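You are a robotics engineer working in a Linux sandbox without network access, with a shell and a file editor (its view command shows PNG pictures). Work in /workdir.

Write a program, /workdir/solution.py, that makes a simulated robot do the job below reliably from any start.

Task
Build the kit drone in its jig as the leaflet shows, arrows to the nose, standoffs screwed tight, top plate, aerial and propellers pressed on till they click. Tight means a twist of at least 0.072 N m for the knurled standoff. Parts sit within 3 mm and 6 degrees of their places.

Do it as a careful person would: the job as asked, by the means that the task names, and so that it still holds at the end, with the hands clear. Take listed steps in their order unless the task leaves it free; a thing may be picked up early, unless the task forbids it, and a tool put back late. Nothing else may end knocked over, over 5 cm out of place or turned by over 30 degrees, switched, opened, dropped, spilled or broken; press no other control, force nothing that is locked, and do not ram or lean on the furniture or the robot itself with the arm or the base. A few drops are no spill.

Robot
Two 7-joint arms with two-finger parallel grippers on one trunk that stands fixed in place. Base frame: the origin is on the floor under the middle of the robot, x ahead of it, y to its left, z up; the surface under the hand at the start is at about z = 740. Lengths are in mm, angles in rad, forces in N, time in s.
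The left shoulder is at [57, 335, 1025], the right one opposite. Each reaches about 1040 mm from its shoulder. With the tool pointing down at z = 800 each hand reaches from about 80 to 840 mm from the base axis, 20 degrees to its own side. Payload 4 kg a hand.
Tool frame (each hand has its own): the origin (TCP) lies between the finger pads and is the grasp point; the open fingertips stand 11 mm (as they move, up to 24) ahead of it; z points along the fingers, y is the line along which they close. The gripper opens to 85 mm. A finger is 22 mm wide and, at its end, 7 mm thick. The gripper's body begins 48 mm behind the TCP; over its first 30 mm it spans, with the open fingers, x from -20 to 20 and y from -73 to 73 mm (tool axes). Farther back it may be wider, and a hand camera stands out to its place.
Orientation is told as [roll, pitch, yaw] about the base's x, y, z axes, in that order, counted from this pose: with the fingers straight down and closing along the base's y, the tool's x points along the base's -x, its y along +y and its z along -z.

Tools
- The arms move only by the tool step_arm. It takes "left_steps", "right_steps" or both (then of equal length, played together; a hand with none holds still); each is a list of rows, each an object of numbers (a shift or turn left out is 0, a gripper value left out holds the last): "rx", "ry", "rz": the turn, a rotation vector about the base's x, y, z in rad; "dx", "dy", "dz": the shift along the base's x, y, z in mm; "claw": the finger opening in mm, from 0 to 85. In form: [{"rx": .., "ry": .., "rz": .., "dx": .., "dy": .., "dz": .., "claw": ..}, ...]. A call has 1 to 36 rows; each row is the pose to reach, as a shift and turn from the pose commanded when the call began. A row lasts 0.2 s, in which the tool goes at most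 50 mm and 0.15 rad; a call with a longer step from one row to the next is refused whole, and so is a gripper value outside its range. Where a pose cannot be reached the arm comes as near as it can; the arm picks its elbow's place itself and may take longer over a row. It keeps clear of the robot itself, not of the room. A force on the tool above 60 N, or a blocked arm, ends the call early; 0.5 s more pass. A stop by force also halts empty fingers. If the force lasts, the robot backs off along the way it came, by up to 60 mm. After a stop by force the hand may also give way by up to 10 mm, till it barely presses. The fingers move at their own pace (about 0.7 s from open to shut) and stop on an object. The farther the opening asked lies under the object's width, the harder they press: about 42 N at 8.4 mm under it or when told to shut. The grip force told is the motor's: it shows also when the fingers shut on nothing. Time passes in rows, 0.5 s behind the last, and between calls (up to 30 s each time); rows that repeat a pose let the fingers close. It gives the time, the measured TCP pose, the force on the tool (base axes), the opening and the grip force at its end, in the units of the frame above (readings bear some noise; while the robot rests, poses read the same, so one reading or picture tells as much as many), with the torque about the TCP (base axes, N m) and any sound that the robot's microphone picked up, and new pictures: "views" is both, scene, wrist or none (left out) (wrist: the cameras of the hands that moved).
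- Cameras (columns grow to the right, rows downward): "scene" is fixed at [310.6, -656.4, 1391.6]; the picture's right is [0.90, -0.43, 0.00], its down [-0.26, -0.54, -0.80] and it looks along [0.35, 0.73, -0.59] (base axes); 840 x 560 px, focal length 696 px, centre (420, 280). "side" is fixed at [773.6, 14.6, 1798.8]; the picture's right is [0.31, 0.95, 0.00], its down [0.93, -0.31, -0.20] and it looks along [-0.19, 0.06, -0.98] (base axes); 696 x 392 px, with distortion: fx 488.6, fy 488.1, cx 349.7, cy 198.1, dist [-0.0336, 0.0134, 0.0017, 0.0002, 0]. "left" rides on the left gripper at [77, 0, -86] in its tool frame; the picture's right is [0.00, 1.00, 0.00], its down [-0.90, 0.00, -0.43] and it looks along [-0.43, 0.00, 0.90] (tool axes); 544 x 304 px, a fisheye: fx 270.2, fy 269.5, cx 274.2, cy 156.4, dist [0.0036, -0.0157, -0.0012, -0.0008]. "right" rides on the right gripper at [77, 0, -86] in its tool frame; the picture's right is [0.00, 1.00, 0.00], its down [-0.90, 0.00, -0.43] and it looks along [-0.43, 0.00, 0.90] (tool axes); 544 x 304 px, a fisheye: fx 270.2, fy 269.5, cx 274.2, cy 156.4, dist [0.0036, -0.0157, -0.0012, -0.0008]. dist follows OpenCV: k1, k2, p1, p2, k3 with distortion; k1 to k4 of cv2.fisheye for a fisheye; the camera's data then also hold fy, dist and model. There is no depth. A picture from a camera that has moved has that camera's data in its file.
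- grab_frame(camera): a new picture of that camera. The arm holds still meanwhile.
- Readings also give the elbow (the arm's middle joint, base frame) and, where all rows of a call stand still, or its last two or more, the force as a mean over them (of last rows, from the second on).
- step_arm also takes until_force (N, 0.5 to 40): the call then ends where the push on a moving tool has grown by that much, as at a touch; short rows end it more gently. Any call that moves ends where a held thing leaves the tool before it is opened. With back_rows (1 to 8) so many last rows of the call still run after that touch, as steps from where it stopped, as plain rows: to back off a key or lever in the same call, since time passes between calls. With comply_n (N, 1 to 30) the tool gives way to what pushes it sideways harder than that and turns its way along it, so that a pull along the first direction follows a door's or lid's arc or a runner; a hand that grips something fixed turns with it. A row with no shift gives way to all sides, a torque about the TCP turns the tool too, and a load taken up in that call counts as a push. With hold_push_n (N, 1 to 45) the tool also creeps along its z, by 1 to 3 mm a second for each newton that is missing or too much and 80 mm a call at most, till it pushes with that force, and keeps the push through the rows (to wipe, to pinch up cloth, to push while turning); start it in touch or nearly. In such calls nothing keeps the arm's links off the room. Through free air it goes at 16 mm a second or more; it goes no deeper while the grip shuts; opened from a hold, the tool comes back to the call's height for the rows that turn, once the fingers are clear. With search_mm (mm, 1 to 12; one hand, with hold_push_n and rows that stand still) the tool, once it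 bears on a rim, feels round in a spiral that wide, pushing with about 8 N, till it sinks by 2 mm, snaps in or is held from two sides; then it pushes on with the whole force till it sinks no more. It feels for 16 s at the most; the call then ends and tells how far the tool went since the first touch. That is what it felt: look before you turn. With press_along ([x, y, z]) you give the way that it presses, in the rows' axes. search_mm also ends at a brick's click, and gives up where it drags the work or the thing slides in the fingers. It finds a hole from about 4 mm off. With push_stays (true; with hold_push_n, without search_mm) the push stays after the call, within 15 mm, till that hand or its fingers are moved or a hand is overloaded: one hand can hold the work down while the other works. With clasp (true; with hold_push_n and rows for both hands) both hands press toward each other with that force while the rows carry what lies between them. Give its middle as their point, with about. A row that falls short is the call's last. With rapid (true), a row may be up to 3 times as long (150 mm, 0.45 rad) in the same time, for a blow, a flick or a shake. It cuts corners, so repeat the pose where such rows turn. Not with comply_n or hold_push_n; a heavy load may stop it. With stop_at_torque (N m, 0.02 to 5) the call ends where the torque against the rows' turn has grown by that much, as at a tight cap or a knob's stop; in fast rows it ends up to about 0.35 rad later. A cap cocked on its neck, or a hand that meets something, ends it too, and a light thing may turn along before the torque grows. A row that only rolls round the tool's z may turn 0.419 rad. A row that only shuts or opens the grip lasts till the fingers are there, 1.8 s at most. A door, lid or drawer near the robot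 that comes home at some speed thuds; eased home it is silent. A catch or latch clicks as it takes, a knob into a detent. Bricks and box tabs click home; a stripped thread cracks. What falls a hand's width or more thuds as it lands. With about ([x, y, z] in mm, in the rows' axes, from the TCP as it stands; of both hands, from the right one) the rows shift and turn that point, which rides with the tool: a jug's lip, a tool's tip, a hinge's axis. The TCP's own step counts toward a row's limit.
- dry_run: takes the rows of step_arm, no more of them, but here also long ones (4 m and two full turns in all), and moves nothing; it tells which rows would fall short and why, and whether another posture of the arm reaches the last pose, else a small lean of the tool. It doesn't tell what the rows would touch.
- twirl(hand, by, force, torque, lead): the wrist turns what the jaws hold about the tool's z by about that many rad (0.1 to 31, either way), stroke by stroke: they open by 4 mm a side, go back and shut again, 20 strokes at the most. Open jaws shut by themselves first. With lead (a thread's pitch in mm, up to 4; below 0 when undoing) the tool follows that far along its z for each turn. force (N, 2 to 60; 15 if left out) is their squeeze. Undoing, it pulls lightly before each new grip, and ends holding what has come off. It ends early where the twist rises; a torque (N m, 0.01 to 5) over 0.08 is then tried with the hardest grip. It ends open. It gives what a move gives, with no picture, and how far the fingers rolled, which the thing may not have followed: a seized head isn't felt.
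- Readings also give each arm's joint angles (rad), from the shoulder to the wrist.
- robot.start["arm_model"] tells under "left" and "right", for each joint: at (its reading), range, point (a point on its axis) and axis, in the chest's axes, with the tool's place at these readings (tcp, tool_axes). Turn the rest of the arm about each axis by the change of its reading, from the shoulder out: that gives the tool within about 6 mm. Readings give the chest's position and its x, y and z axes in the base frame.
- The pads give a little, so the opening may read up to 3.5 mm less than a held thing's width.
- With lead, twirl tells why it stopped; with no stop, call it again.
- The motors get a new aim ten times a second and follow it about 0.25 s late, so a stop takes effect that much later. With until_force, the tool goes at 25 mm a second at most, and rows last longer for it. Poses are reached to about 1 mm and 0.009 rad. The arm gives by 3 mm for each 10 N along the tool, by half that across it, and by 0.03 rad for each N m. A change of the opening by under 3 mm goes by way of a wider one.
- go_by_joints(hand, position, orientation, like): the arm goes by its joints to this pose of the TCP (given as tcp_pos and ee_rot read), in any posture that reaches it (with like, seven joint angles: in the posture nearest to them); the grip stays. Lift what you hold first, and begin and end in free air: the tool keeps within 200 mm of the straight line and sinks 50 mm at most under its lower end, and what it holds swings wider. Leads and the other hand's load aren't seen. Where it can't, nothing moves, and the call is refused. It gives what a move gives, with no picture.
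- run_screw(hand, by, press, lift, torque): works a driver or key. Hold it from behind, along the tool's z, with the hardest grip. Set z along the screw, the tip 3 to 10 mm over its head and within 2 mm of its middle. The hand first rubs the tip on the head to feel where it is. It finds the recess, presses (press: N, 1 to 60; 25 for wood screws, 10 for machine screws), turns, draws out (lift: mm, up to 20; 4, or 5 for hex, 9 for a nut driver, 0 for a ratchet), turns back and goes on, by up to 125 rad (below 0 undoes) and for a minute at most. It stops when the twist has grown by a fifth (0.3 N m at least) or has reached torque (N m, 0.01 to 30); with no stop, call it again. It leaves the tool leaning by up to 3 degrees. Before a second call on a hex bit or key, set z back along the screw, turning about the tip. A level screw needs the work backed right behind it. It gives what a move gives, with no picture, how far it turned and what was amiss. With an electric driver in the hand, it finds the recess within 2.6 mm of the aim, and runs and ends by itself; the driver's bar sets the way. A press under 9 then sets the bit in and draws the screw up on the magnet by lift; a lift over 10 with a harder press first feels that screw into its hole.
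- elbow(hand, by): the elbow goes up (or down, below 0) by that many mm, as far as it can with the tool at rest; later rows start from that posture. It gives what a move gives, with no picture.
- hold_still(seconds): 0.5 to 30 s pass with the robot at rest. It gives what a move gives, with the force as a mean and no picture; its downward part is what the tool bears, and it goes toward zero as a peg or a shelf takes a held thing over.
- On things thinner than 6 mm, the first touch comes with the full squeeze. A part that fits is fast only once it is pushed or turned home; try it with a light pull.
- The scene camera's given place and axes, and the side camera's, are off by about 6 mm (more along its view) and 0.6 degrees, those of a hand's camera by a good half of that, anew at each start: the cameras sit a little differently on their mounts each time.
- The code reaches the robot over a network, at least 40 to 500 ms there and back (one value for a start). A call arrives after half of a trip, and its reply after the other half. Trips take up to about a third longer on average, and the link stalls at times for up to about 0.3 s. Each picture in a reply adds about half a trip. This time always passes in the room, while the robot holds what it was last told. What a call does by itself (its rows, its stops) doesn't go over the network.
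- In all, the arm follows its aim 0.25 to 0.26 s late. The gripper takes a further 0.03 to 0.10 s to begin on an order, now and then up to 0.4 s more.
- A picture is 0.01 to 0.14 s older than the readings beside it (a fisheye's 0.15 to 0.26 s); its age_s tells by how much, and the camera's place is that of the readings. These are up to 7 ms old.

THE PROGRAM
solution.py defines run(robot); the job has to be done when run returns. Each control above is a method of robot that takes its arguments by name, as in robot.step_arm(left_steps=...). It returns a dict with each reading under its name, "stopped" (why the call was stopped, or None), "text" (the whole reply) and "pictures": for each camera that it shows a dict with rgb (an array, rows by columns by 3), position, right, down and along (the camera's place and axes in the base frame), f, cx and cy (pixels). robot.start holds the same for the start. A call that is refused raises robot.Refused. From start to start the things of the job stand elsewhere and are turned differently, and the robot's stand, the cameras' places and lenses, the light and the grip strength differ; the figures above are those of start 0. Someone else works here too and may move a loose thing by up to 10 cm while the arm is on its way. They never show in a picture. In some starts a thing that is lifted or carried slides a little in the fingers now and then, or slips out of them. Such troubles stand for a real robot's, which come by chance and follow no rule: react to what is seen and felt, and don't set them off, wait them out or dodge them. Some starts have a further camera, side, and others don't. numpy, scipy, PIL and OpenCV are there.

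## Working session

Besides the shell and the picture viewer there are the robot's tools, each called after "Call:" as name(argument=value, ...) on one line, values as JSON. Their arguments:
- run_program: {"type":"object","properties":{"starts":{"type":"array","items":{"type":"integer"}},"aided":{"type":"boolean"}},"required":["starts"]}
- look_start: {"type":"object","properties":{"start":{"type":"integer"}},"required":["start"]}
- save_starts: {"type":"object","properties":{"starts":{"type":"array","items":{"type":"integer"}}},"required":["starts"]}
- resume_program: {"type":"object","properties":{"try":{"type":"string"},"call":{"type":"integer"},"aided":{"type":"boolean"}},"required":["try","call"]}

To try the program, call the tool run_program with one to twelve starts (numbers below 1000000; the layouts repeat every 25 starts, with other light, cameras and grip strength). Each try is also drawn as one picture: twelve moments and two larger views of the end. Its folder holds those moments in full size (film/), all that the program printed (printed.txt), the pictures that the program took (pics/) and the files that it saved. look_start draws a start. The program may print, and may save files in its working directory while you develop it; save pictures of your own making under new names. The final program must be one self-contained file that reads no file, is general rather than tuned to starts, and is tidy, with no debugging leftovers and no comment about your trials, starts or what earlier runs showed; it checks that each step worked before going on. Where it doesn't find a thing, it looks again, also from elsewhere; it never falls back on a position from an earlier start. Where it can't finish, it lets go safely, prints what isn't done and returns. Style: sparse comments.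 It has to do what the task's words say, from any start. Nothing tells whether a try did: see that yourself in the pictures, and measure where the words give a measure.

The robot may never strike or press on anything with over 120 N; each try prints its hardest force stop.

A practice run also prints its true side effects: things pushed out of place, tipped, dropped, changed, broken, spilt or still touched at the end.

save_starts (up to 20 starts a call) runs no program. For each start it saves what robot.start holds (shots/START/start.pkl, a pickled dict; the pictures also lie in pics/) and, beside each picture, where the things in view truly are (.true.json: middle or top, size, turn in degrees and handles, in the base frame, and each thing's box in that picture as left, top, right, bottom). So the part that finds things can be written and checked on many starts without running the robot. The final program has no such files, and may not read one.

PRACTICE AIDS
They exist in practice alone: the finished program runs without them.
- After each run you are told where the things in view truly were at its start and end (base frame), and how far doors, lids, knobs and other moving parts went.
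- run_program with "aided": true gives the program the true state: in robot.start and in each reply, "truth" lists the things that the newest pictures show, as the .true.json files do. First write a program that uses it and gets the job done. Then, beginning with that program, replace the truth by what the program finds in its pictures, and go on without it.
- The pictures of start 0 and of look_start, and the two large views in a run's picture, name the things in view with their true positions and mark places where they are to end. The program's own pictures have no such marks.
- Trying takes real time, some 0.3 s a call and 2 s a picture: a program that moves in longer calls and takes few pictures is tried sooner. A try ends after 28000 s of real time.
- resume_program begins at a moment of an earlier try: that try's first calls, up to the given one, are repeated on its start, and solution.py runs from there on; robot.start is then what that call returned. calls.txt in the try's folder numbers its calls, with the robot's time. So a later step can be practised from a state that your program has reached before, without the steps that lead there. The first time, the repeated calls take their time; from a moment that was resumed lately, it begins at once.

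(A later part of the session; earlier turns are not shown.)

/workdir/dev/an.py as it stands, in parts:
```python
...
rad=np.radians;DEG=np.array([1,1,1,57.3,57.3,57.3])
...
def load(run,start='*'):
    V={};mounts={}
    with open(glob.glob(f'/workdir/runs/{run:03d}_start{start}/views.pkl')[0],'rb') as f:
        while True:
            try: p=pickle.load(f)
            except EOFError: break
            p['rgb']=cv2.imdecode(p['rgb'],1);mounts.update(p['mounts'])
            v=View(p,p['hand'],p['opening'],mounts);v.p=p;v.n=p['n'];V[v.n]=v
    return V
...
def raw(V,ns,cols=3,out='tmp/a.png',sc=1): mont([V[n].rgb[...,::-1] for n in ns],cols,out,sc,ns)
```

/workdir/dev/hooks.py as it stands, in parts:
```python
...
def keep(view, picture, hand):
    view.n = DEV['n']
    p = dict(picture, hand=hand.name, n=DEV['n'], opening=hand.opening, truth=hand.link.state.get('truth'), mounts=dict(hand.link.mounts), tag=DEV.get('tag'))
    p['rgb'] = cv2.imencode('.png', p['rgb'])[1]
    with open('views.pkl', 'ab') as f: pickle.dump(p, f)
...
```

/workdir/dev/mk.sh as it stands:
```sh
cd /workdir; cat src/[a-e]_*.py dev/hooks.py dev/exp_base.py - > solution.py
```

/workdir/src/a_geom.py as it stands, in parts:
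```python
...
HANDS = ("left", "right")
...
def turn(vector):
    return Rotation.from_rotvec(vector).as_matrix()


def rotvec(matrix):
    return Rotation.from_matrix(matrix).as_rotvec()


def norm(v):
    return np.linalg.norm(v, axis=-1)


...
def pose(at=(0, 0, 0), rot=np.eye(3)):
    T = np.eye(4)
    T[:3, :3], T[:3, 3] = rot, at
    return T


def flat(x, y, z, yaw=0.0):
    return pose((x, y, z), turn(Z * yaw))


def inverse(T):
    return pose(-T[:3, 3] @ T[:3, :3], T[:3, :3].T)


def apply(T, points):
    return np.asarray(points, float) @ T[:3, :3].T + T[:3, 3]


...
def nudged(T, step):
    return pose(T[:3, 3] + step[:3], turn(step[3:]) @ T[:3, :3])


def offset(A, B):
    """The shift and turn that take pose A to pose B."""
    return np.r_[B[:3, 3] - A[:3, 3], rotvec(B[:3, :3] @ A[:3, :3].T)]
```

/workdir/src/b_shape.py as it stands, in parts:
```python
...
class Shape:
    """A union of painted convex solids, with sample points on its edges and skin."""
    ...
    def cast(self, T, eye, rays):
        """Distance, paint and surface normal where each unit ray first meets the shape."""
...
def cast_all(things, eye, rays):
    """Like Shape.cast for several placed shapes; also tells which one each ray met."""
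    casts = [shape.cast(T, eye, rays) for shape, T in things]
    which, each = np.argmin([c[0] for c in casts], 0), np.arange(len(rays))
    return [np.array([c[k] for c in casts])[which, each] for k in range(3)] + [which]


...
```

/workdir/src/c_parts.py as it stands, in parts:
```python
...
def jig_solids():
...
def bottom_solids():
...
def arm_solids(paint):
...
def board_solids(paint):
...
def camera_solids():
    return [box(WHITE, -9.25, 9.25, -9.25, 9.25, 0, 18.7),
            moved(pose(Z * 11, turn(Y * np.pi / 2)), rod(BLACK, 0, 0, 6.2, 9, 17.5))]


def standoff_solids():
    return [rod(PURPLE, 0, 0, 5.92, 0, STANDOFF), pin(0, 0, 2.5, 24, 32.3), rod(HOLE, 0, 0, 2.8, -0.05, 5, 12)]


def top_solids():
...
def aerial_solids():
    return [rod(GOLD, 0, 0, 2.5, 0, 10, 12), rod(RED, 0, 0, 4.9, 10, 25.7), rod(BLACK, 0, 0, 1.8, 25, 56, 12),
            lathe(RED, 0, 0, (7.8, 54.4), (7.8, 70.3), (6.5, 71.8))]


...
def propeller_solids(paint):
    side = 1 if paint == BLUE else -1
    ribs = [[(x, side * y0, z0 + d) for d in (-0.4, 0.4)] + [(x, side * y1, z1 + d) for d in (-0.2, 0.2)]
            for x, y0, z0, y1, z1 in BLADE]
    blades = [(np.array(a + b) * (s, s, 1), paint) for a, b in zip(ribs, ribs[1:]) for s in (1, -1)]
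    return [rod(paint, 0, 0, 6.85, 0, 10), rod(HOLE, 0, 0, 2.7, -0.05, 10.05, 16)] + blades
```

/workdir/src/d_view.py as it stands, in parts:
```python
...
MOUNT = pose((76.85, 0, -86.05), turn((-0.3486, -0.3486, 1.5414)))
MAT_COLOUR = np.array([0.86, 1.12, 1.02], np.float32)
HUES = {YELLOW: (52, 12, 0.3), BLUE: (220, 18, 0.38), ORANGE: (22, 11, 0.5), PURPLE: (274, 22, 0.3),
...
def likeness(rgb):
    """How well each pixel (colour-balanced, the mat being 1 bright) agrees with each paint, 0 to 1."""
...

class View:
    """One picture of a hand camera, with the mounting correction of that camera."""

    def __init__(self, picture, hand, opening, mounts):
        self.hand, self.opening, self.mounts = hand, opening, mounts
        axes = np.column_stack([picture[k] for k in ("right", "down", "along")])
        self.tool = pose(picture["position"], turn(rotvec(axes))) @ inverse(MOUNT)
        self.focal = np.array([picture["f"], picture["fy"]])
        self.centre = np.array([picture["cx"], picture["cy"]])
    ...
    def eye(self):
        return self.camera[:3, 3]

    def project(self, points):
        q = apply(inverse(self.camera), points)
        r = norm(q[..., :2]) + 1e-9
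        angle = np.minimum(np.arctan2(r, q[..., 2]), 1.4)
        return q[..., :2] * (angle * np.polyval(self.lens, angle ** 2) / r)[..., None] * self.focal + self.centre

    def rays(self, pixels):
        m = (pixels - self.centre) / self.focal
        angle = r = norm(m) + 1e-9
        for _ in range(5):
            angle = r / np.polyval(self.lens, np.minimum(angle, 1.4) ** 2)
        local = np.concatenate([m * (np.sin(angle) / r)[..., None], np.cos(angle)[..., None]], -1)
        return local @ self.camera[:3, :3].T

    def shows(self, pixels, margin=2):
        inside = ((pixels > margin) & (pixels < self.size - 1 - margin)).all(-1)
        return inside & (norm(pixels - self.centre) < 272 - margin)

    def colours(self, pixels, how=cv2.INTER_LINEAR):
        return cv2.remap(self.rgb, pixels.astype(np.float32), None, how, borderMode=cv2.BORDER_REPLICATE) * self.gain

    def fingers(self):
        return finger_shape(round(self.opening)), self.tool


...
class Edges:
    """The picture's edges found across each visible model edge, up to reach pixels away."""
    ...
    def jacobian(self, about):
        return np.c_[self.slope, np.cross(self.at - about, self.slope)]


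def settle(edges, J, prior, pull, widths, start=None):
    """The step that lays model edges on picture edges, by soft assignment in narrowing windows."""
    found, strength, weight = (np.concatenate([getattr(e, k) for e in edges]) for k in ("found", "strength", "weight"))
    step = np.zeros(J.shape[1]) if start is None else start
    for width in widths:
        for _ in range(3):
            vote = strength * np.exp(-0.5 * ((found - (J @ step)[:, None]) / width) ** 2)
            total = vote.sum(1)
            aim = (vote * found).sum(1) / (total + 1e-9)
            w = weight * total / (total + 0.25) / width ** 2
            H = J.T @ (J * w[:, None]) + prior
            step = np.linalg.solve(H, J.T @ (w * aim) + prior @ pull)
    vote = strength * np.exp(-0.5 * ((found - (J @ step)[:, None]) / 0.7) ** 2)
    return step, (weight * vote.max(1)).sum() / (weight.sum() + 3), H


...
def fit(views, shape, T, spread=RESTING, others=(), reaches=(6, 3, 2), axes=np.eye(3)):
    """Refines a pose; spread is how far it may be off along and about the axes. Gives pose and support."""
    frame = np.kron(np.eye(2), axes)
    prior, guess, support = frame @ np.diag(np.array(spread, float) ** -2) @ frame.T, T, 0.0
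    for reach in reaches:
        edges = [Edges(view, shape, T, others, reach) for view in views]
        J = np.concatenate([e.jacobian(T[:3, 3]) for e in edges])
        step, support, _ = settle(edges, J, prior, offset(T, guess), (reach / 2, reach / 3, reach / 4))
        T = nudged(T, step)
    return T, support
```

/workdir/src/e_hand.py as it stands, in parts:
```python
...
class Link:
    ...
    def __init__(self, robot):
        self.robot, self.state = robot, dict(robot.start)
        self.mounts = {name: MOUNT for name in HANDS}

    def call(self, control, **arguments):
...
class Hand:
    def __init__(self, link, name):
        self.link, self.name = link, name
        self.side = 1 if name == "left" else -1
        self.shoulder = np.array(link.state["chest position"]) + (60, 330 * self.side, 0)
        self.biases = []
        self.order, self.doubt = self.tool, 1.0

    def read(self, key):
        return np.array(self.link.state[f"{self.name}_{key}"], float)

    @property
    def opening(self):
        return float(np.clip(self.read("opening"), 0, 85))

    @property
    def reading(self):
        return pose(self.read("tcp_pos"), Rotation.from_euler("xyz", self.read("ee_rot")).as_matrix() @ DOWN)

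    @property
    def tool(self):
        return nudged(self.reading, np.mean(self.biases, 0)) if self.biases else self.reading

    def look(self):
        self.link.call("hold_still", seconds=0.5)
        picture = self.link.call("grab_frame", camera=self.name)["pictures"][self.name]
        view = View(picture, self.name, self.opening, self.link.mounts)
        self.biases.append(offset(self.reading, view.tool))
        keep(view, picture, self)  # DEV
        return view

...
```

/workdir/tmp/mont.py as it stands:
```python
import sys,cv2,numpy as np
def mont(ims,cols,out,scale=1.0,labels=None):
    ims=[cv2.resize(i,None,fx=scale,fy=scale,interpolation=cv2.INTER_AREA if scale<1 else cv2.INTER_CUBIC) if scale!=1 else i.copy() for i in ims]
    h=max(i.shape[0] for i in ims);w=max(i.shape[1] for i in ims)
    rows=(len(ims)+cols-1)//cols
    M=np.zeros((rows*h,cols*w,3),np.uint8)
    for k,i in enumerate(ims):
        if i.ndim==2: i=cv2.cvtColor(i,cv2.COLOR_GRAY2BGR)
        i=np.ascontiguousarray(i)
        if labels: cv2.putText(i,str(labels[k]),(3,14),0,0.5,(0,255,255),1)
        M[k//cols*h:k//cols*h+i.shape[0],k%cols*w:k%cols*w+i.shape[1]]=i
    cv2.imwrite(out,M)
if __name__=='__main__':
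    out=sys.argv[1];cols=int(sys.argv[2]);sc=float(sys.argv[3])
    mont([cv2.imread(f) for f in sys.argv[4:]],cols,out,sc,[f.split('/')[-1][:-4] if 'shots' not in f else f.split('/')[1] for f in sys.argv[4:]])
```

View /workdir/tmp/a.png

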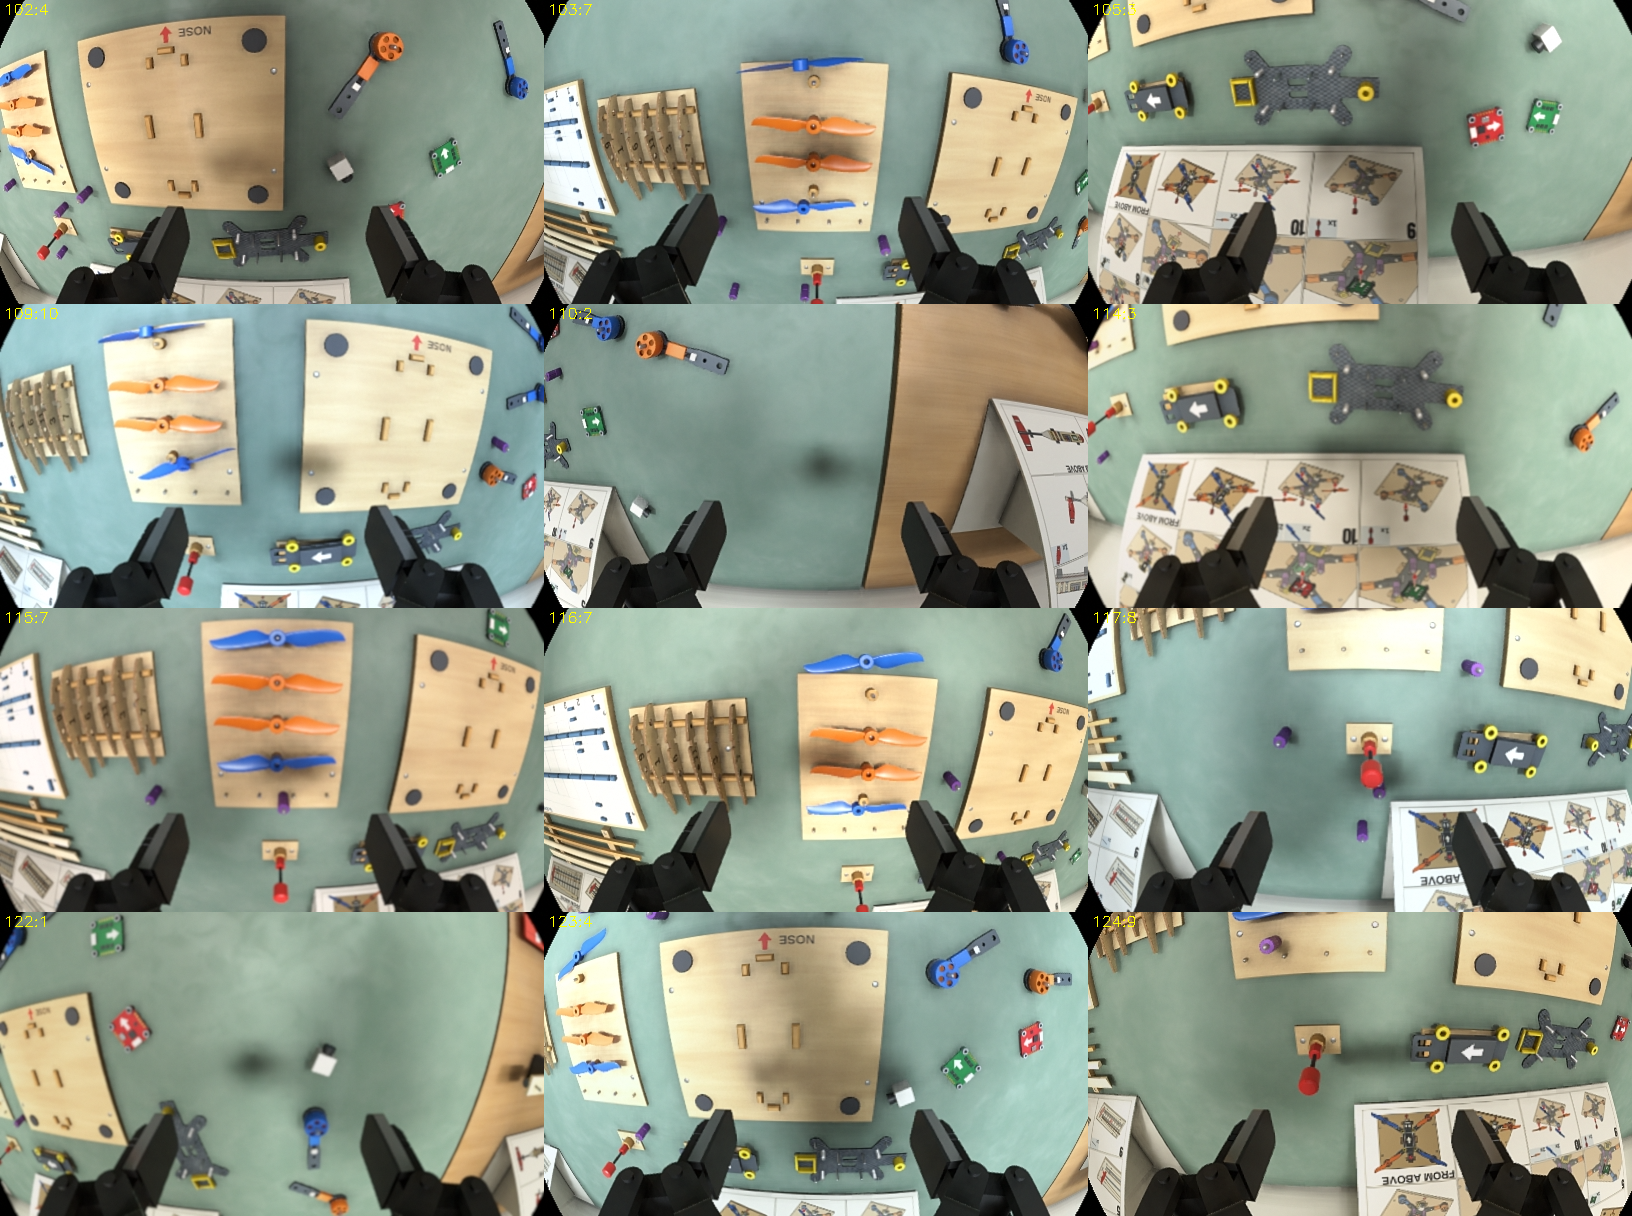

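```bash
cd /workdir && cat >> src/d_view.py <<'E'


def calibrate(views, shape, T):
    """Fits a fixed thing's pose and the mounts of the hand cameras together. Gives pose and support."""
    mounts, guess = views[0].mounts, T
    prior = np.diag(np.r_[20, 20, 1, 1e-4, 1e-4, 0.2, ([4] * 3 + [0.008] * 3) * 2] ** -2.0)
    for reach in (22, 14, 8, 4, 2, 2):
        edges = [Edges(view, shape, T, (), reach) for view in views]
        J = np.concatenate([np.c_[e.jacobian(T[:3, 3]), np.kron([view.hand == name for name in HANDS], -e.jacobian(
            view.eye) @ np.kron(np.eye(2), view.tool[:3, :3]))] for e, view in zip(edges, views)])
        pull = np.concatenate([offset(T, guess)] + [offset(mounts[name], MOUNT) for name in HANDS])
        step, support = settle(edges, J, prior, pull, (reach / 2, reach / 3, reach / 4))
        T = nudged(T, step[:6])
        for name, change in zip(HANDS, step[6:].reshape(2, 6)):
            mounts[name] = nudged(mounts[name], change)
    return T, support
E
python - <<'E'
s=open('/workdir/src/d_view.py').read()
s=s.replace("(weight.sum() + 3), H","(weight.sum() + 3)").replace("step, support, _ = settle","step, support = settle").replace(", widths, start=None):",", widths):").replace("np.zeros(J.shape[1]) if start is None else start","np.zeros(J.shape[1])")
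open('/workdir/src/d_view.py','w').write(s)
E
cat >> dev/an.py <<'E'
S17=(102,103,105,109,110,114,115,116,117,122,123,124)
def truths(V):
    TR={}
    for v in V:
        for t in v.p['truth'] or []:
            if not any(n==t['name'] and norm(np.array(c)-t['centre'])<3 for n,c in TR): TR[(t['name'],tuple(t['centre']))]=t
    return TR
def truejig(V): return [flat(c[0]-160,c[1]+235,750,np.pi) for n,c in truths(V) if 'aerial' in n][0]
def truepose(t):
    n=t['name'];c=np.array(t['centre']);z=t['foot_top_z'][0];y=rad(t['yaw'])
    if 'arm' in n: return flat(*c[:2],z,y)@pose(X*-41)
    if 'prop' in n: return pose(c,turn(Z*y)@turn(X*rad(t['tilt'])))@pose(Z*-5)
    return flat(*c[:2],z,y-np.pi/2)@pose(X*{'bottom plate':3,'top plate':-8,'flight camera':-4}.get(n,0))
E
cat > tmp/cal.py <<'E'
exec(open('/workdir/dev/an.py').read())
JS=Shape(jig_solids(),3);M={}
for s in S17:
    V=list(load(17,s).values());J=truejig(V);t=time.time()
    T,sup=calibrate([v for v in V if v.p['tag']=='cal'],JS,nudged(J,np.array([4,-4,0,0,0,.02])))
    m=V[0].mounts;M[s]=(dict(m),T)
    print(s,offset(J,T)[[0,1,2,5]]*[1,1,1,57],round(sup,2),offset(MOUNT,m['left'])*DEG,offset(MOUNT,m['right'])*DEG,round(time.time()-t,1))
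pickle.dump(M,open('tmp/mounts17.pkl','wb'))
E
python tmp/cal.py
```

```text
102 [ 0.39 -0.36 -0.28 -0.19] 0.74 [ 1.9  -1.5   2.71 -0.09  0.02  0.24] [-1.97 -1.91 -2.25 -0.15  0.14  0.11] 1.1
103 [-0.04  0.93  0.05  0.34] 0.76 [ 1.27  0.42 -2.44  0.1  -0.26 -0.63] [-2.96  3.7   1.28  0.02 -0.06 -1.05] 1.1
105 [-0.19 -0.2  -0.62 -0.14] 0.73 [ 2.48 -1.45  1.35 -0.24 -0.57 -0.09] [ 0.66 -0.08  3.11 -0.11 -0.55  0.16] 1.1
109 [ 0.14 -0.09  0.56  0.06] 0.74 [-1.81  2.38  2.89 -0.02 -0.08 -0.17] [ 0.51 -1.38  0.12 -0.34  0.08  0.23] 1.1
110 [ 0.02 -0.13  0.28 -0.04] 0.76 [-0.24  2.33 -1.02  0.09 -0.21 -0.09] [-0.7   1.14  1.44  0.   -0.33 -0.16] 1.1
114 [-0.06  0.9   0.38  0.4 ] 0.72 [-3.6  -3.14 -0.84 -0.16 -0.07 -0.45] [-1.35  1.2  -2.63 -0.08  0.28 -0.4 ] 1.0
115 [ 0.2   0.5   0.37 -0.  ] 0.72 [-0.2   3.22 -0.15 -0.68 -0.43 -0.15] [ 2.46 -1.19  1.4   0.1  -0.34 -0.16] 1.0
116 [-0.16  0.69  0.06  0.18] 0.76 [-5.81  0.02 -1.63 -0.32  0.02 -0.22] [-2.16 -0.46 -2.68 -0.23 -0.02 -0.19] 1.0
117 [0.52 0.61 0.75 0.17] 0.73 [ 0.53 -0.31  1.65 -0.    0.5  -0.3 ] [-0.63 -0.16  2.93 -0.03 -0.03 -0.31] 1.0
122 [-0.5   0.16 -0.76  0.36] 0.72 [-1.57  2.29  5.43 -0.1  -0.28 -0.38] [ 1.58 -2.27 -1.18  0.04 -0.51 -0.45] 1.0
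123 [-0.57  0.41 -0.81  0.3 ] 0.74 [ 0.42 -3.75 -1.19 -0.19 -0.09 -0.6 ] [ 4.88 -0.8  -1.07 -0.21 -0.44 -0.44] 1.1
124 [ 0.34 -0.43  0.57 -0.05] 0.74 [-0.3  -0.52  1.39  0.06 -0.16  0.05] [-1.45  0.41 -0.9   0.18 -0.06  0.09] 1.0
```

```bash
cd /workdir && cat > tmp/cal2.py <<'E'
exec(open('/workdir/dev/an.py').read())
JS=Shape(jig_solids(),3)
for s in (103,114,122,123,117,110):
    V=list(load(17,s).values());J=truejig(V);C=[v for v in V if v.p['tag']=='cal']
    for h in HANDS:
        c=[v for v in C if v.hand==h]
        T,sup=calibrate(c,JS,J)
        res=[];sk=[]
        for v in c:
            e=Edges(v,JS,T,(),2);w=e.strength*np.exp(-.5*(e.found/.8)**2);k=w.argmax(1);f=e.found[np.arange(len(k)),k];ok=w.max(1)>.3
            res.append(f[ok].std());sk.append(norm(np.linalg.lstsq(e.normal[ok],f[ok])[0]))
        print(s,h,offset(J,T)[[0,1,2,5]]*[1,1,1,57],round(sup,2),np.array(res),np.array(sk))
    print('   ',C[0].p['f'],C[0].p['cx'],C[0].p['dist'],[v.p['age_s'] for v in C[:4]])
raw({v.n:v for v in C},[v.n for v in C[:6]],3,sc=.8)
E
python tmp/cal2.py; python - <<'E'
import pickle
for s in (3,14,22): 
    st=pickle.load(open(f'/workdir/shots/{s}/start.pkl','rb'));print(st['chest position'],st['chest axes'],{k:v for k,v in st['pictures']['left'].items() if k!='rgb'})
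E
```

```text
103 left [0.25 0.89 0.05 0.19] 0.79 [0.35 0.36 0.32 0.31 0.33 0.35 0.32] [0.11 0.07 0.08 0.09 0.1  0.16 0.08]
103 right [-0.33  1.02 -0.17  0.1 ] 0.78 [0.27 0.32 0.42 0.33 0.41 0.36 0.32] [0.11 0.11 0.34 0.07 0.1  0.16 0.22]
    270.2 274.2 [ 0.   -0.02 -0.   -0.  ] [0.184, 0.182, 0.184, 0.154]
114 left [0.4  0.75 0.17 0.22] 0.78 [0.33 0.31 0.32 0.35 0.32 0.29 0.3 ] [0.21 0.01 0.11 0.23 0.17 0.07 0.13]
114 right [-0.45  1.09 -0.04  0.13] 0.8 [0.27 0.28 0.4  0.32 0.3  0.32 0.33] [0.09 0.1  0.11 0.15 0.06 0.02 0.15]
    270.2 274.2 [ 0.   -0.02 -0.   -0.  ] [0.156, 0.179, 0.157, 0.174]
122 left [-0.39  0.41 -0.31  0.19] 0.73 [0.3  0.31 0.39 0.3  0.45 0.29 0.34] [0.17 0.05 0.22 0.14 0.29 0.08 0.25]
122 right [-0.75 -0.03 -0.61  0.27] 0.78 [0.29 0.33 0.33 0.34 0.33 0.36 0.3 ] [0.02 0.06 0.17 0.19 0.29 0.03 0.01]
    270.2 274.2 [ 0.   -0.02 -0.   -0.  ] [0.189, 0.17, 0.194, 0.171]
123 left [-0.65  0.78 -0.01  0.18] 0.79 [0.38 0.34 0.36 0.38 0.33 0.34 0.3 ] [0.24 0.07 0.04 0.25 0.12 0.08 0.1 ]
123 right [-0.78 -0.02 -0.33  0.36] 0.78 [0.33 0.39 0.33 0.3  0.35 0.34 0.32] [0.04 0.19 0.13 0.17 0.26 0.13 0.08]
    270.2 274.2 [ 0.   -0.02 -0.   -0.  ] [0.224, 0.216, 0.21, 0.205]
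117 left [0.68 0.12 0.14 0.3 ] 0.76 [0.31 0.33 0.36 0.33 0.34 0.36 0.33] [0.13 0.12 0.23 0.22 0.16 0.23 0.28]
117 right [ 0.69  0.96 -0.09  0.12] 0.78 [0.36 0.34 0.31 0.34 0.41 0.34 0.29] [0.31 0.12 0.07 0.18 0.1  0.13 0.12]
    270.2 274.2 [ 0.   -0.02 -0.   -0.  ] [0.236, 0.236, 0.227, 0.241]
110 left [-0.16 -0.19  0.11  0.  ] 0.8 [0.37 0.31 0.36 0.32 0.34 0.34 0.31] [0.22 0.01 0.25 0.04 0.07 0.1  0.14]
110 right [ 0.26 -0.12  0.33  0.14] 0.76 [0.28 0.32 0.31 0.31 0.42 0.3  0.28] [0.1  0.15 0.06 0.11 0.05 0.07 0.05]
    270.2 274.2 [ 0.   -0.02 -0.   -0.  ] [0.186, 0.179, 0.173, 0.165]
[0.0, -0.0, 1024.7] [[1.0, 0.0, 0.0], [0.0, 1.0, 0.0], [0.0, 0.0, 1.0]] {'position': array([4.6610e+02, 4.0000e-01, 1.1556e+03]), 'right': array([ 4.e-04,  1.e+00, -6.e-04]), 'down': array([ 9.027e-01, -1.000e-04,  4.302e-01]), 'along': array([ 4.302e-01, -8.000e-04, -9.027e-01]), 'f': 270.2, 'cx': 274.2, 'cy': 156.4, 'fy': 269.5, 'dist': array([ 0.0036, -0.0157, -0.0012, -0.0008]), 'model': 'fisheye', 'age_s': 0.214}
[0.2, 0.1, 1024.7] [[1.0, 0.0004, 0.0], [-0.0004, 1.0, 0.0], [0.0, 0.0, 1.0]] {'position': array([ 418.2,  223.1, 1100.4]), 'right': array([-5.e-04,  1.e+00, -2.e-04]), 'down': array([9.032e-01, 5.000e-04, 4.294e-01]), 'along': array([ 0.4294, -0.    , -0.9032]), 'f': 270.2, 'cx': 274.2, 'cy': 156.4, 'fy': 269.5, 'dist': array([ 0.0036, -0.0157, -0.0012, -0.0008]), 'model': 'fisheye', 'age_s': 0.22}
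[-0.0, -0.1, 1025.0] [[1.0, 0.0004, 0.0], [-0.0004, 1.0, 0.0], [0.0, 0.0, 1.0]] {'position': array([ 398.1,  263.1, 1172.1]), 'right': array([-0.0015,  1.    ,  0.0016]), 'down': array([9.022e-01, 7.000e-04, 4.313e-01]), 'along': array([ 0.4313,  0.0022, -0.9022]), 'f': 270.2, 'cx': 274.2, 'cy': 156.4, 'fy': 269.5, 'dist': array([ 0.0036, -0.0157, -0.0012, -0.0008]), 'model': 'fisheye', 'age_s': 0.234}
```

View /workdir/tmp/a.png

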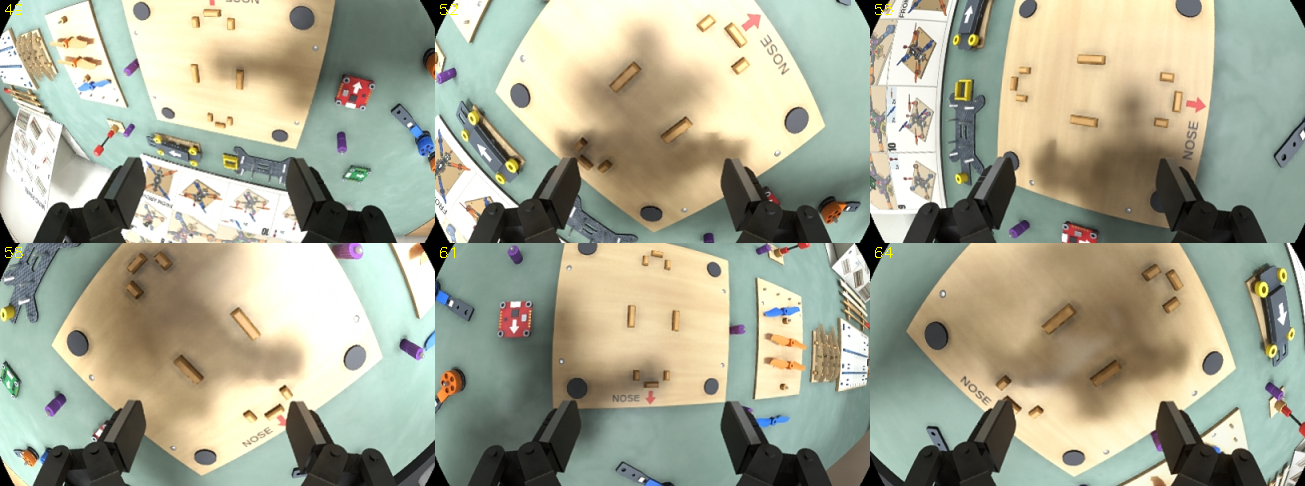

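```bash
cd /workdir && cat >> dev/an.py <<'E'
_SH={}
def trueshapes(n):
    if not _SH: _SH.update({'bottom plate':[Shape(bottom_solids())],'motor arm':[Shape(arm_solids(c)) for c in(BLUE,ORANGE)],'motor board':[Shape(board_solids(GREEN))],'flight controller':[Shape(board_solids(RED))],'flight camera':[Shape(camera_solids())],'knurled standoff':[Shape(standoff_solids())],'top plate':[Shape(top_solids())],'plug-in aerial':[Shape(aerial_solids())],'push-on propeller':[Shape(propeller_solids(c)) for c in(BLUE,ORANGE)]})
    return _SH[n]
E
cat > tmp/cal3.py <<'E'
exec(open('/workdir/dev/an.py').read())
from collections import defaultdict
JS=Shape(jig_solids(),3);BY=defaultdict(list)
for s in S17:
    V=list(load(17,s).values());J=truejig(V);TR=truths(V)
    for h in HANDS:
        T,sup=calibrate([v for v in V if v.p['tag']=='cal' and v.hand==h],JS,J);E=[];ej=offset(J,T)
        for (n,c),t in TR.items():
            vs=[v for v in V if v.hand==h and v.p['tag'][0]=='part' and norm(np.array(v.p['tag'][2])-c)<3][:2]
            if not vs or t['tilt']: continue
            P=truepose(t);F,su=max((fit(vs,S,P,(5,5,3,1e-3,1e-3,.2)) for S in trueshapes(n)),key=lambda a:a[1])
            cc=apply(inverse(P),c);e=np.r_[apply(F,cc)-c,57*offset(P,F)[5]]
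            if su>.25: E.append(e);BY[n].append(np.r_[(e[:3]-ej[:3])@P[:3,:3],e[3],su])
        E=np.array(E);print(s,h,ej[[0,1,2,5]]*[1,1,1,57],len(E),np.median(E,0),E.std(0))
for n,e in BY.items(): print(n,len(e),np.mean(e,0),np.std(e,0),np.min(e,0)[4].round(2))
E
python tmp/cal3.py
```

```text
102 left [-0.24 -0.29  0.29  0.02] 8 [-0.39 -0.56  0.43 -0.21] [0.28 0.31 0.21 0.16]
102 right [ 0.73 -0.35 -0.31  0.02] 8 [ 0.71 -0.65 -0.1   0.35] [0.27 0.21 0.56 1.64]
103 left [0.25 0.89 0.05 0.19] 7 [0.02 0.84 0.34 0.15] [0.36 0.42 0.49 0.32]
103 right [-0.33  1.02 -0.17  0.1 ] 8 [-0.59  1.14 -0.13  0.07] [0.27 0.23 0.45 1.21]
105 left [-0.36  0.41  0.45 -0.15] 8 [-0.25  0.24  0.53 -0.24] [0.36 0.39 0.34 0.27]
105 right [-0.31 -0.51 -0.25 -0.19] 7 [-0.39 -0.6  -0.25 -0.23] [0.36 0.29 0.78 1.61]
109 left [ 0.22 -0.4   0.27 -0.04] 8 [ 0.24 -0.15 -0.07 -0.19] [0.23 0.19 0.41 2.07]
109 right [ 0.29  0.33 -0.27  0.09] 7 [ 0.33  0.48 -0.27  0.45] [0.37 0.34 0.46 0.72]
110 left [-0.16 -0.19  0.11  0.  ] 7 [-0.79 -0.09  0.62  0.07] [0.39 0.21 0.43 1.57]
110 right [ 0.26 -0.12  0.33  0.14] 8 [ 0.04 -0.35  0.7   0.33] [0.31 0.31 0.48 1.49]
114 left [0.4  0.75 0.17 0.22] 8 [0.77 0.53 0.21 0.28] [0.3  0.32 0.39 0.35]
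114 right [-0.45  1.09 -0.04  0.13] 8 [-0.5   0.92  0.43  0.51] [0.26 0.3  0.68 0.97]
115 left [ 0.21  0.1  -0.3  -0.06] 5 [-0.01  0.51 -0.42  0.09] [0.33 0.27 0.35 0.37]
115 right [ 0.45  0.85 -0.24  0.12] 11 [ 0.21  1.04 -0.37  0.41] [0.26 0.24 0.49 1.41]
116 left [-0.05  0.42 -0.14  0.02] 7 [-0.06  0.1  -0.01  0.31] [0.25 0.41 0.37 0.24]
116 right [-0.1   0.93 -0.48  0.29] 9 [-0.25  0.97 -0.14  0.37] [0.31 0.27 0.6  1.27]
117 left [0.68 0.12 0.14 0.3 ] 3 [ 0.77 -0.07 -0.11  0.36] [0.12 0.19 0.32 0.19]
117 right [ 0.69  0.96 -0.09  0.12] 12 [ 0.58  0.83  0.22 -0.32] [0.36 0.37 0.68 1.53]
122 left [-0.39  0.41 -0.31  0.19] 8 [-0.27  0.56 -0.3   0.25] [0.19 0.35 0.34 0.28]
122 right [-0.75 -0.03 -0.61  0.27] 8 [-1.06 -0.05  0.01 -0.54] [0.22 0.26 0.7  0.68]
123 left [-0.65  0.78 -0.01  0.18] 9 [-0.69  0.68 -0.05 -0.03] [0.36 0.38 0.56 0.93]
123 right [-0.78 -0.02 -0.33  0.36] 6 [-0.98 -0.03  0.14  0.89] [0.28 0.29 0.69 1.48]
124 left [ 0.27 -0.65  0.27  0.01] 9 [ 0.27 -0.46  0.77  0.21] [0.27 0.32 0.42 1.22]
124 right [ 0.88  0.05 -0.41 -0.  ] 7 [ 0.63 -0.12  0.03 -0.07] [0.26 0.18 0.59 2.12]
bottom plate 12 [-0.01  0.1  -0.23  0.12  0.45] [0.4  0.26 0.28 0.24 0.08] 0.32
motor arm 47 [-0.16 -0.01  0.13 -0.    0.6 ] [0.34 0.35 0.46 0.35 0.07] 0.4
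motor board 12 [ 0.27 -0.06  0.1   0.19  0.6 ] [0.26 0.41 0.41 0.35 0.09] 0.4
flight controller 12 [-0.08 -0.14 -0.16  0.06  0.61] [0.27 0.36 0.31 0.27 0.04] 0.55
flight camera 12 [-0.03 -0.03 -0.23  0.31  0.69] [0.37 0.41 0.39 0.41 0.05] 0.57
knurled standoff 48 [ 0.04 -0.01  0.66  0.19  0.58] [0.42 0.38 0.52 2.09 0.07] 0.4
top plate 12 [ 0.11 -0.25  0.03  0.05  0.68] [0.26 0.22 0.26 0.23 0.03] 0.63
plug-in aerial 12 [ 0.04 -0.01 -0.66 -0.18  0.62] [0.16 0.19 0.42 2.83 0.02] 0.59
push-on propeller 19 [-0.01 -0.15  0.16  0.23  0.74] [0.16 0.16 0.4  0.36 0.1 ] 0.58
```

```bash
cd /workdir && python - <<'E'
s=open('src/d_view.py').read()
a=s.index('class View:');b=s.index('    @property\n    def eye')
s=s[:a]+'''class Camera:
    """What is learnt of a hand camera: its seat on the tool, the bias of its readings and its colour cast."""

    def __init__(self):
        self.mount, self.bias, self.mat = MOUNT, np.zeros(6), []

    def balance(self, rgb):
        few = np.ascontiguousarray(rgb[::4, ::4])
        hue, sat, value = np.moveaxis(cv2.cvtColor(few, cv2.COLOR_RGB2HSV), -1, 0)
        mat = few[(hue > 45) & (hue < 102) & (sat > 15) & (sat < 110) & (value > 50) & (value < 250)]
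        if len(mat) > 800:
            self.mat.append(np.median(mat, 0))
        self.gain = (MAT_COLOUR / np.median(self.mat or [135 * MAT_COLOUR], 0)).astype(np.float32)


class View:
    """One picture of a hand camera."""

    def __init__(self, picture, camera, opening):
        self.camera, self.opening = camera, opening
        axes = np.column_stack([picture[k] for k in ("right", "down", "along")])
        self.reading = pose(picture["position"], turn(rotvec(axes))) @ inverse(MOUNT)
        self.focal = np.array([picture["f"], picture["fy"]])
        self.centre = np.array([picture["cx"], picture["cy"]])
        self.lens = np.r_[np.asarray(picture["dist"])[::-1], 1]
        self.rgb = np.ascontiguousarray(picture["rgb"])
        self.size = np.array(self.rgb.shape[1::-1])
        camera.balance(self.rgb)

    @property
    def tool(self):
        return nudged(self.reading, self.camera.bias)

    @property
    def pose(self):
        return self.tool @ self.camera.mount

'''+s[b:]
s=s.replace("self.camera[:3, 3]","self.pose[:3, 3]").replace("inverse(self.camera)","inverse(self.pose)").replace("self.camera[:3, :3].T","self.pose[:3, :3].T")
s=s.replace("        return cv2.remap(self.rgb, pixels.astype(np.float32), None, how, borderMode=cv2.BORDER_REPLICATE) * self.gain","        rgb = cv2.remap(self.rgb, pixels.astype(np.float32), None, how, borderMode=cv2.BORDER_REPLICATE)\n        return rgb * self.camera.gain")
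s=s[:s.index('def calibrate')]+'''def calibrate(cameras, views, shape, T):
    """Fits a fixed thing's pose and the cameras' mounts and biases together. Gives pose and support."""
    each = np.repeat([4, 0.008, 0.5, 0.001], 3).tolist()
    prior, guess = np.diag(np.r_[20, 20, 2, 1e-4, 1e-4, 0.2, each * len(cameras)] ** -2.0), T
    for reach in (22, 14, 8, 4, 2, 2):
        edges, rows = [Edges(view, shape, T, (), reach) for view in views], []
        for e, view in zip(edges, views):
            own = np.c_[e.jacobian(view.eye) @ np.kron(np.eye(2), view.tool[:3, :3]), e.jacobian(view.tool[:3, 3])]
            rows.append(np.c_[e.jacobian(T[:3, 3]), np.kron([view.camera is c for c in cameras], -own)])
        pull = np.concatenate([offset(T, guess)] + [np.r_[offset(c.mount, MOUNT), -c.bias] for c in cameras])
        step, support = settle(edges, np.concatenate(rows), 8 * prior, pull, (reach / 2, reach / 3, reach / 4))
        T = nudged(T, step[:6])
        for camera, change in zip(cameras, step[6:].reshape(-1, 12)):
            camera.mount, camera.bias = nudged(camera.mount, change[:6]), camera.bias + change[6:]
    return T, support
'''
open('src/d_view.py','w').write(s)
s=open('src/a_geom.py').read()
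s=s.replace("return Rotation.from_rotvec(vector).as_matrix()","return cv2.Rodrigues(np.array(vector, float))[0]")
open('src/a_geom.py','w').write(s)
s=open('src/e_hand.py').read()
s=s.replace("        self.mounts = {name: MOUNT for name in HANDS}\n","").replace("        self.biases = []\n","        self.camera, self.biases = Camera(), []\n")
s=s.replace("return nudged(self.reading, np.mean(self.biases, 0)) if self.biases else self.reading","return nudged(self.reading, np.mean(self.biases or [0], 0) + self.camera.bias)")
s=s.replace("View(picture, self.name, self.opening, self.link.mounts)","View(picture, self.camera, self.opening)").replace("offset(self.reading, view.tool)","offset(self.reading, view.reading)")
open('src/e_hand.py','w').write(s)
s=open('dev/hooks.py').read()
s=s.replace("mounts=dict(hand.link.mounts)","cal=(hand.camera.mount, hand.camera.bias)")
open('dev/hooks.py','w').write(s)
s=open('dev/an.py').read()
s=s.replace("V={};mounts={}","V={};cams={h:Camera() for h in HANDS}").replace("mounts.update(p['mounts'])","c=cams[p['hand']];c.mount,c.bias=p.get('cal',(c.mount,c.bias))").replace("v=View(p,p['hand'],p['opening'],mounts);","v=View(p,c,p['opening']);v.hand=p['hand'];")
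s+='''
def cams(V): return [next(v.camera for v in V if v.hand==h) for h in HANDS]
def load17(s):
    V=list(load(17,s).values());M=pickle.load(open('tmp/mounts17.pkl','rb'))[s]
    for c,(m,b) in zip(cams(V),M[0]): c.mount,c.bias=m,b
    return V,M[1]
'''
open('dev/an.py','w').write(s)
E
cat > tmp/cal.py <<'E'
exec(open('/workdir/dev/an.py').read())
JS=Shape(jig_solids(),3);M={}
for s in S17:
    V=list(load(17,s).values());J=truejig(V);t=time.time();C=cams(V)
    T,sup=calibrate(C,[v for v in V if v.p['tag'] in('cal','survey')],JS,nudged(J,np.array([4,-4,0,0,0,.02])))
    M[s]=([(c.mount,c.bias) for c in C],T);m=np.array(C[0].mat)
    print(s,offset(J,T)[[0,1,2,5]]*[1,1,1,57],round(sup,2),C[0].bias*DEG,round(time.time()-t,1),np.median(m,0),m[:,1].min(),m[:,1].max(),(m/m[:,1:2]).std(0)[::2])
pickle.dump(M,open('tmp/mounts17.pkl','wb'))
E
python tmp/cal.py
cat > tmp/col.py <<'E'
exec(open('/workdir/dev/an.py').read())
from collections import defaultdict
JS=Shape(jig_solids(),3);D=defaultdict(list);FT={}
for s in S17:
    V,J=load17(s);TR=truths(V);FT[s]=[]
    for (n,c),t in TR.items():
        vs=[v for v in V if v.p['tag'][0]=='part' and norm(np.array(v.p['tag'][2])-c)<3][:2]
        if not vs: continue
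        (F,su),k=max(((fit(vs,S,truepose(t),(5,5,3,1e-3,1e-3,.2)),k) for k,S in enumerate(trueshapes(n))),key=lambda a:a[0][1]);S=trueshapes(n)[k]
        FT[s].append((n,k,F,[v.n for v in vs]))
        if t['tilt']: continue
        for v in vs+sorted([v for v in V if v.p['tag']=='survey'],key=lambda v:norm(v.eye-c))[:1]:
            u=v.project(apply(F,S.corners));lo=np.maximum(u.min(0)-8,0).astype(int);hi=np.minimum(u.max(0)+8,v.size).astype(int)
            if (hi-lo).min()<5: continue
            g=np.stack(np.meshgrid(np.arange(lo[0],hi[0]),np.arange(lo[1],hi[1])),-1).astype(float)
            P=cast_all([(S,F),v.fingers(),(JS,J)],v.eye,v.rays(g.reshape(-1,2)))[1].reshape(g.shape[:2]).astype(np.uint8)
            inner=(cv2.erode(P,np.ones((3,3)))==cv2.dilate(P,np.ones((3,3))))&v.shows(g);C=v.colours(g)
            for p in np.unique(P[inner]): x=C[inner&(P==p)];D[p].append(x[np.random.permutation(len(x))[:300]])
pickle.dump(FT,open('tmp/ft17.pkl','wb'));pickle.dump(dict(D),open('tmp/col.pkl','wb'))
E
python tmp/col.py; cat > tmp/col2.py <<'E'
exec(open('/workdir/dev/an.py').read())
D=pickle.load(open('tmp/col.pkl','rb'));N='ANY HOLE CARBON BLACK STEEL WHITE GOLD WOOD MAT YELLOW BLUE ORANGE PURPLE RED GREEN HAND'.split()
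for p in sorted(D):
    x=np.concatenate(D[p])[None];h=cv2.cvtColor(x+np.float32(.02),cv2.COLOR_RGB2HSV)[0];q=(2,15,50,85,98)
    if N[p] in('RED','ORANGE'): h[:,0]=(h[:,0]+180)%360-180
    L=likeness(x)[:,0].mean(1)
    print(N[p],np.percentile(h[:,0],q).round(),np.percentile(h[:,1],q),np.percentile(h[:,2],q),' '.join(f'{N[k][:4]}={L[k]:.2f}' for k in range(2,15) if L[k]>.04))
E
python tmp/col2.py
```

```text
102 [ 0.21 -0.29 -0.05  0.03] 0.79 [ 0.48 -0.   -0.18  0.03  0.04 -0.03] 1.8 [127. 145. 129.] 119.0 166.0 [0.01 0.01]
103 [-0.05  0.82  0.09  0.02] 0.77 [-0.33  0.05 -0.22 -0.1  -0.03  0.02] 1.8 [128. 145. 125.] 126.0 164.0 [0.01 0.01]
105 [-0.34  0.04  0.14  0.04] 0.77 [-0.03 -0.47 -0.17  0.06 -0.    0.08] 1.8 [132. 151. 134.] 130.0 174.0 [0.01 0.01]
109 [ 0.32 -0.02  0.12 -0.  ] 0.76 [ 0.06  0.38 -0.15  0.02 -0.03 -0.04] 1.8 [119. 154. 159.] 134.0 171.0 [0.01 0.01]
110 [ 0.12 -0.13  0.24  0.03] 0.75 [ 0.22  0.01  0.14  0.03 -0.03 -0.  ] 1.7 [163. 190. 178.] 141.0 220.0 [0.01 0.01]
114 [-0.06  0.81  0.03  0.02] 0.77 [-0.4   0.21 -0.15 -0.08  0.04 -0.05] 1.9 [155. 174. 153.] 142.0 203.0 [0.01 0.01]
115 [ 0.36  0.33 -0.07  0.01] 0.75 [ 0.05  0.39 -0.08 -0.13 -0.06  0.09] 1.8 [124. 142. 128.] 120.0 165.0 [0.01 0.01]
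116 [ 0.05  0.55 -0.14  0.02] 0.75 [-0.06  0.27 -0.22 -0.11 -0.09  0.01] 2.0 [137. 158. 140.] 131.0 184.0 [0.01 0.  ]
117 [0.61 0.45 0.01 0.02] 0.73 [-0.01  0.4  -0.13 -0.04  0.03 -0.05] 2.0 [160. 183. 168.] 159.0 210.0 [0.01 0.  ]
122 [-0.47  0.11 -0.33  0.02] 0.72 [-0.17 -0.22 -0.15 -0.05 -0.06 -0.01] 1.9 [146. 168. 148.] 135.0 190.0 [0.   0.01]
123 [-0.61  0.25 -0.06  0.01] 0.76 [-0.07 -0.38 -0.24 -0.09 -0.07 -0.04] 1.8 [141. 170. 158.] 140.0 194.0 [0.   0.01]
124 [ 0.58 -0.24 -0.02  0.02] 0.76 [ 0.32  0.32 -0.16  0.07  0.01 -0.04] 1.9 [120. 136. 115.] 113.0 150.0 [0.01 0.01]
ANY [ 46. 136. 157. 162. 168.] [0.15 0.2  0.22 0.24 0.32] [0.44 0.65 1.01 1.29 1.58] CARB=0.04 STEE=0.11 WHIT=0.11 MAT=0.85
HOLE [ 16.  28.  77. 166. 271.] [0.13 0.19 0.27 0.71 0.95] [0.19 0.37 0.66 1.3  1.72] CARB=0.09 BLAC=0.07 STEE=0.13 WHIT=0.09 GOLD=0.24 WOOD=0.15 MAT=0.42 YELL=0.17 ORAN=0.19
CARBON [160. 186. 192. 197. 201.] [0.12 0.15 0.19 0.22 0.26] [0.31 0.5  0.77 1.14 1.45] CARB=0.38 BLAC=0.16 STEE=0.44 WHIT=0.39 MAT=0.56
BLACK [  6. 110. 171. 198. 351.] [0.03 0.08 0.15 0.27 0.49] [0.15 0.23 0.36 0.58 0.92] CARB=0.41 BLAC=0.39 STEE=0.41 WHIT=0.12 MAT=0.52
STEEL [ 23. 121. 176. 209. 247.] [0.04 0.08 0.13 0.26 0.55] [0.29 0.51 0.79 1.19 1.62] CARB=0.35 BLAC=0.15 STEE=0.42 WHIT=0.38 WOOD=0.06 MAT=0.46 BLUE=0.05
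WHITE [103. 136. 157. 180. 192.] [0.06 0.09 0.11 0.13 0.15] [0.67 1.02 1.4  1.81 1.97] CARB=0.13 STEE=0.32 WHIT=0.31 MAT=0.68
GOLD [42. 42. 42. 42. 42.] [0.42 0.42 0.42 0.42 0.42] [1.18 1.18 1.18 1.18 1.18] GOLD=1.00 WOOD=1.00 YELL=0.78
WOOD [45. 50. 58. 69. 96.] [0.17 0.19 0.22 0.35 0.49] [0.28 0.51 1.41 1.56 1.64] CARB=0.23 BLAC=0.05 STEE=0.77 WHIT=0.74 GOLD=0.31 WOOD=0.22 YELL=0.31
YELLOW [53. 57. 59. 66. 73.] [0.43 0.55 0.64 0.76 0.9 ] [0.38 0.69 1.23 1.6  1.79] GOLD=0.77 YELL=0.82
BLUE [197. 213. 217. 219. 222.] [0.32 0.47 0.63 0.75 0.8 ] [0.48 0.85 1.46 1.76 2.03] BLUE=0.95
ORANGE [ 21.  24.  29.  41. 115.] [0.13 0.32 0.59 0.76 0.84] [0.61 1.   1.44 1.65 1.8 ] STEE=0.10 WHIT=0.10 GOLD=0.28 WOOD=0.34 YELL=0.07 ORAN=0.60
PURPLE [230. 252. 262. 268. 310.] [0.2  0.3  0.42 0.5  0.54] [0.29 0.4  0.59 1.19 1.77] CARB=0.23 BLAC=0.18 STEE=0.27 WHIT=0.19 PURP=0.78
RED [-4. -1.  2.  7. 26.] [0.19 0.48 0.62 0.69 0.73] [0.51 0.73 1.12 1.44 1.64] STEE=0.05 WHIT=0.05 ORAN=0.07 RED=0.85
GREEN [ 82. 130. 142. 149. 157.] [0.22 0.32 0.49 0.6  0.65] [0.37 0.5  0.8  1.21 1.66] CARB=0.04 STEE=0.06 WHIT=0.06 MAT=0.24 GREE=0.64
HAND [ 29.  85. 131. 157. 197.] [0.09 0.11 0.16 0.22 0.47] [0.19 0.32 0.51 0.78 1.3 ] CARB=0.33 BLAC=0.28 STEE=0.34 WHIT=0.16 WOOD=0.06 MAT=0.60
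```

```bash
cd /workdir && sed -i 's/MAT_COLOUR = np.array(\[0.86, 1.12, 1.02\]/MAT_COLOUR = np.array([0.93, 1.075, 1.0]/; s/        return rgb \* self.camera.gain/        return np.minimum(rgb * self.camera.gain, 255 * self.camera.gain.min())/' src/d_view.py && python tmp/col.py && python tmp/col2.py | cut -c1-105
```

```text
ANY [ 31.  96. 149. 158. 168.] [0.08 0.11 0.13 0.17 0.38] [0.42 0.63 0.98 1.28 1.63] CARB=0.09 BLAC=0.05 
HOLE [ 11.  23.  53. 166. 325.] [0.07 0.1  0.3  0.74 0.96] [0.19 0.37 0.67 1.4  1.82] CARB=0.15 BLAC=0.13
CARBON [143. 206. 213. 219. 236.] [0.04 0.07 0.1  0.15 0.19] [0.31 0.49 0.76 1.12 1.42] CARB=0.87 BLAC=0.
BLACK [  3.  29. 193. 311. 357.] [0.01 0.04 0.09 0.25 0.5 ] [0.15 0.23 0.36 0.58 0.92] CARB=0.77 BLAC=0.7
STEEL [  7.  22. 208. 269. 352.] [0.01 0.02 0.07 0.24 0.55] [0.28 0.51 0.79 1.18 1.59] CARB=0.73 BLAC=0.3
WHITE [  0.  14.  49. 223. 341.] [0.   0.   0.03 0.06 0.11] [0.65 1.   1.36 1.72 1.89] CARB=0.39 STEE=1.0
GOLD [31. 31. 31. 31. 31.] [0.47 0.47 0.47 0.47 0.47] [1.27 1.27 1.27 1.27 1.27] GOLD=0.49 WOOD=1.00 ORAN
WOOD [32. 34. 37. 42. 60.] [0.17 0.24 0.29 0.41 0.54] [0.31 0.56 1.5  1.63 1.76] STEE=0.24 WHIT=0.24 GOLD
YELLOW [46. 48. 50. 55. 60.] [0.43 0.56 0.67 0.78 0.91] [0.41 0.75 1.32 1.6  1.75] GOLD=0.99 WOOD=0.06 YE
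BLUE [206. 217. 221. 224. 226.] [0.25 0.42 0.59 0.72 0.78] [0.47 0.83 1.43 1.72 1.93] STEE=0.07 WHIT=0.07
ORANGE [16. 20. 24. 31. 60.] [0.12 0.37 0.62 0.78 0.85] [0.66 1.08 1.54 1.74 1.92] STEE=0.08 WHIT=0.08 GO
PURPLE [252. 266. 273. 280. 324.] [0.21 0.32 0.43 0.51 0.55] [0.28 0.39 0.59 1.17 1.73] CARB=0.19 BLAC=0.
RED [-6. -2.  1.  5. 19.] [0.24 0.53 0.66 0.72 0.75] [0.55 0.79 1.21 1.54 1.73] ORAN=0.05 RED=0.90
GREEN [ 65. 119. 140. 145. 151.] [0.14 0.25 0.43 0.56 0.61] [0.36 0.49 0.77 1.17 1.59] CARB=0.06 STEE=0.0
HAND [ 21.  39.  80. 144. 216.] [0.04 0.07 0.11 0.19 0.5 ] [0.19 0.31 0.5  0.77 1.32] CARB=0.72 BLAC=0.63
```

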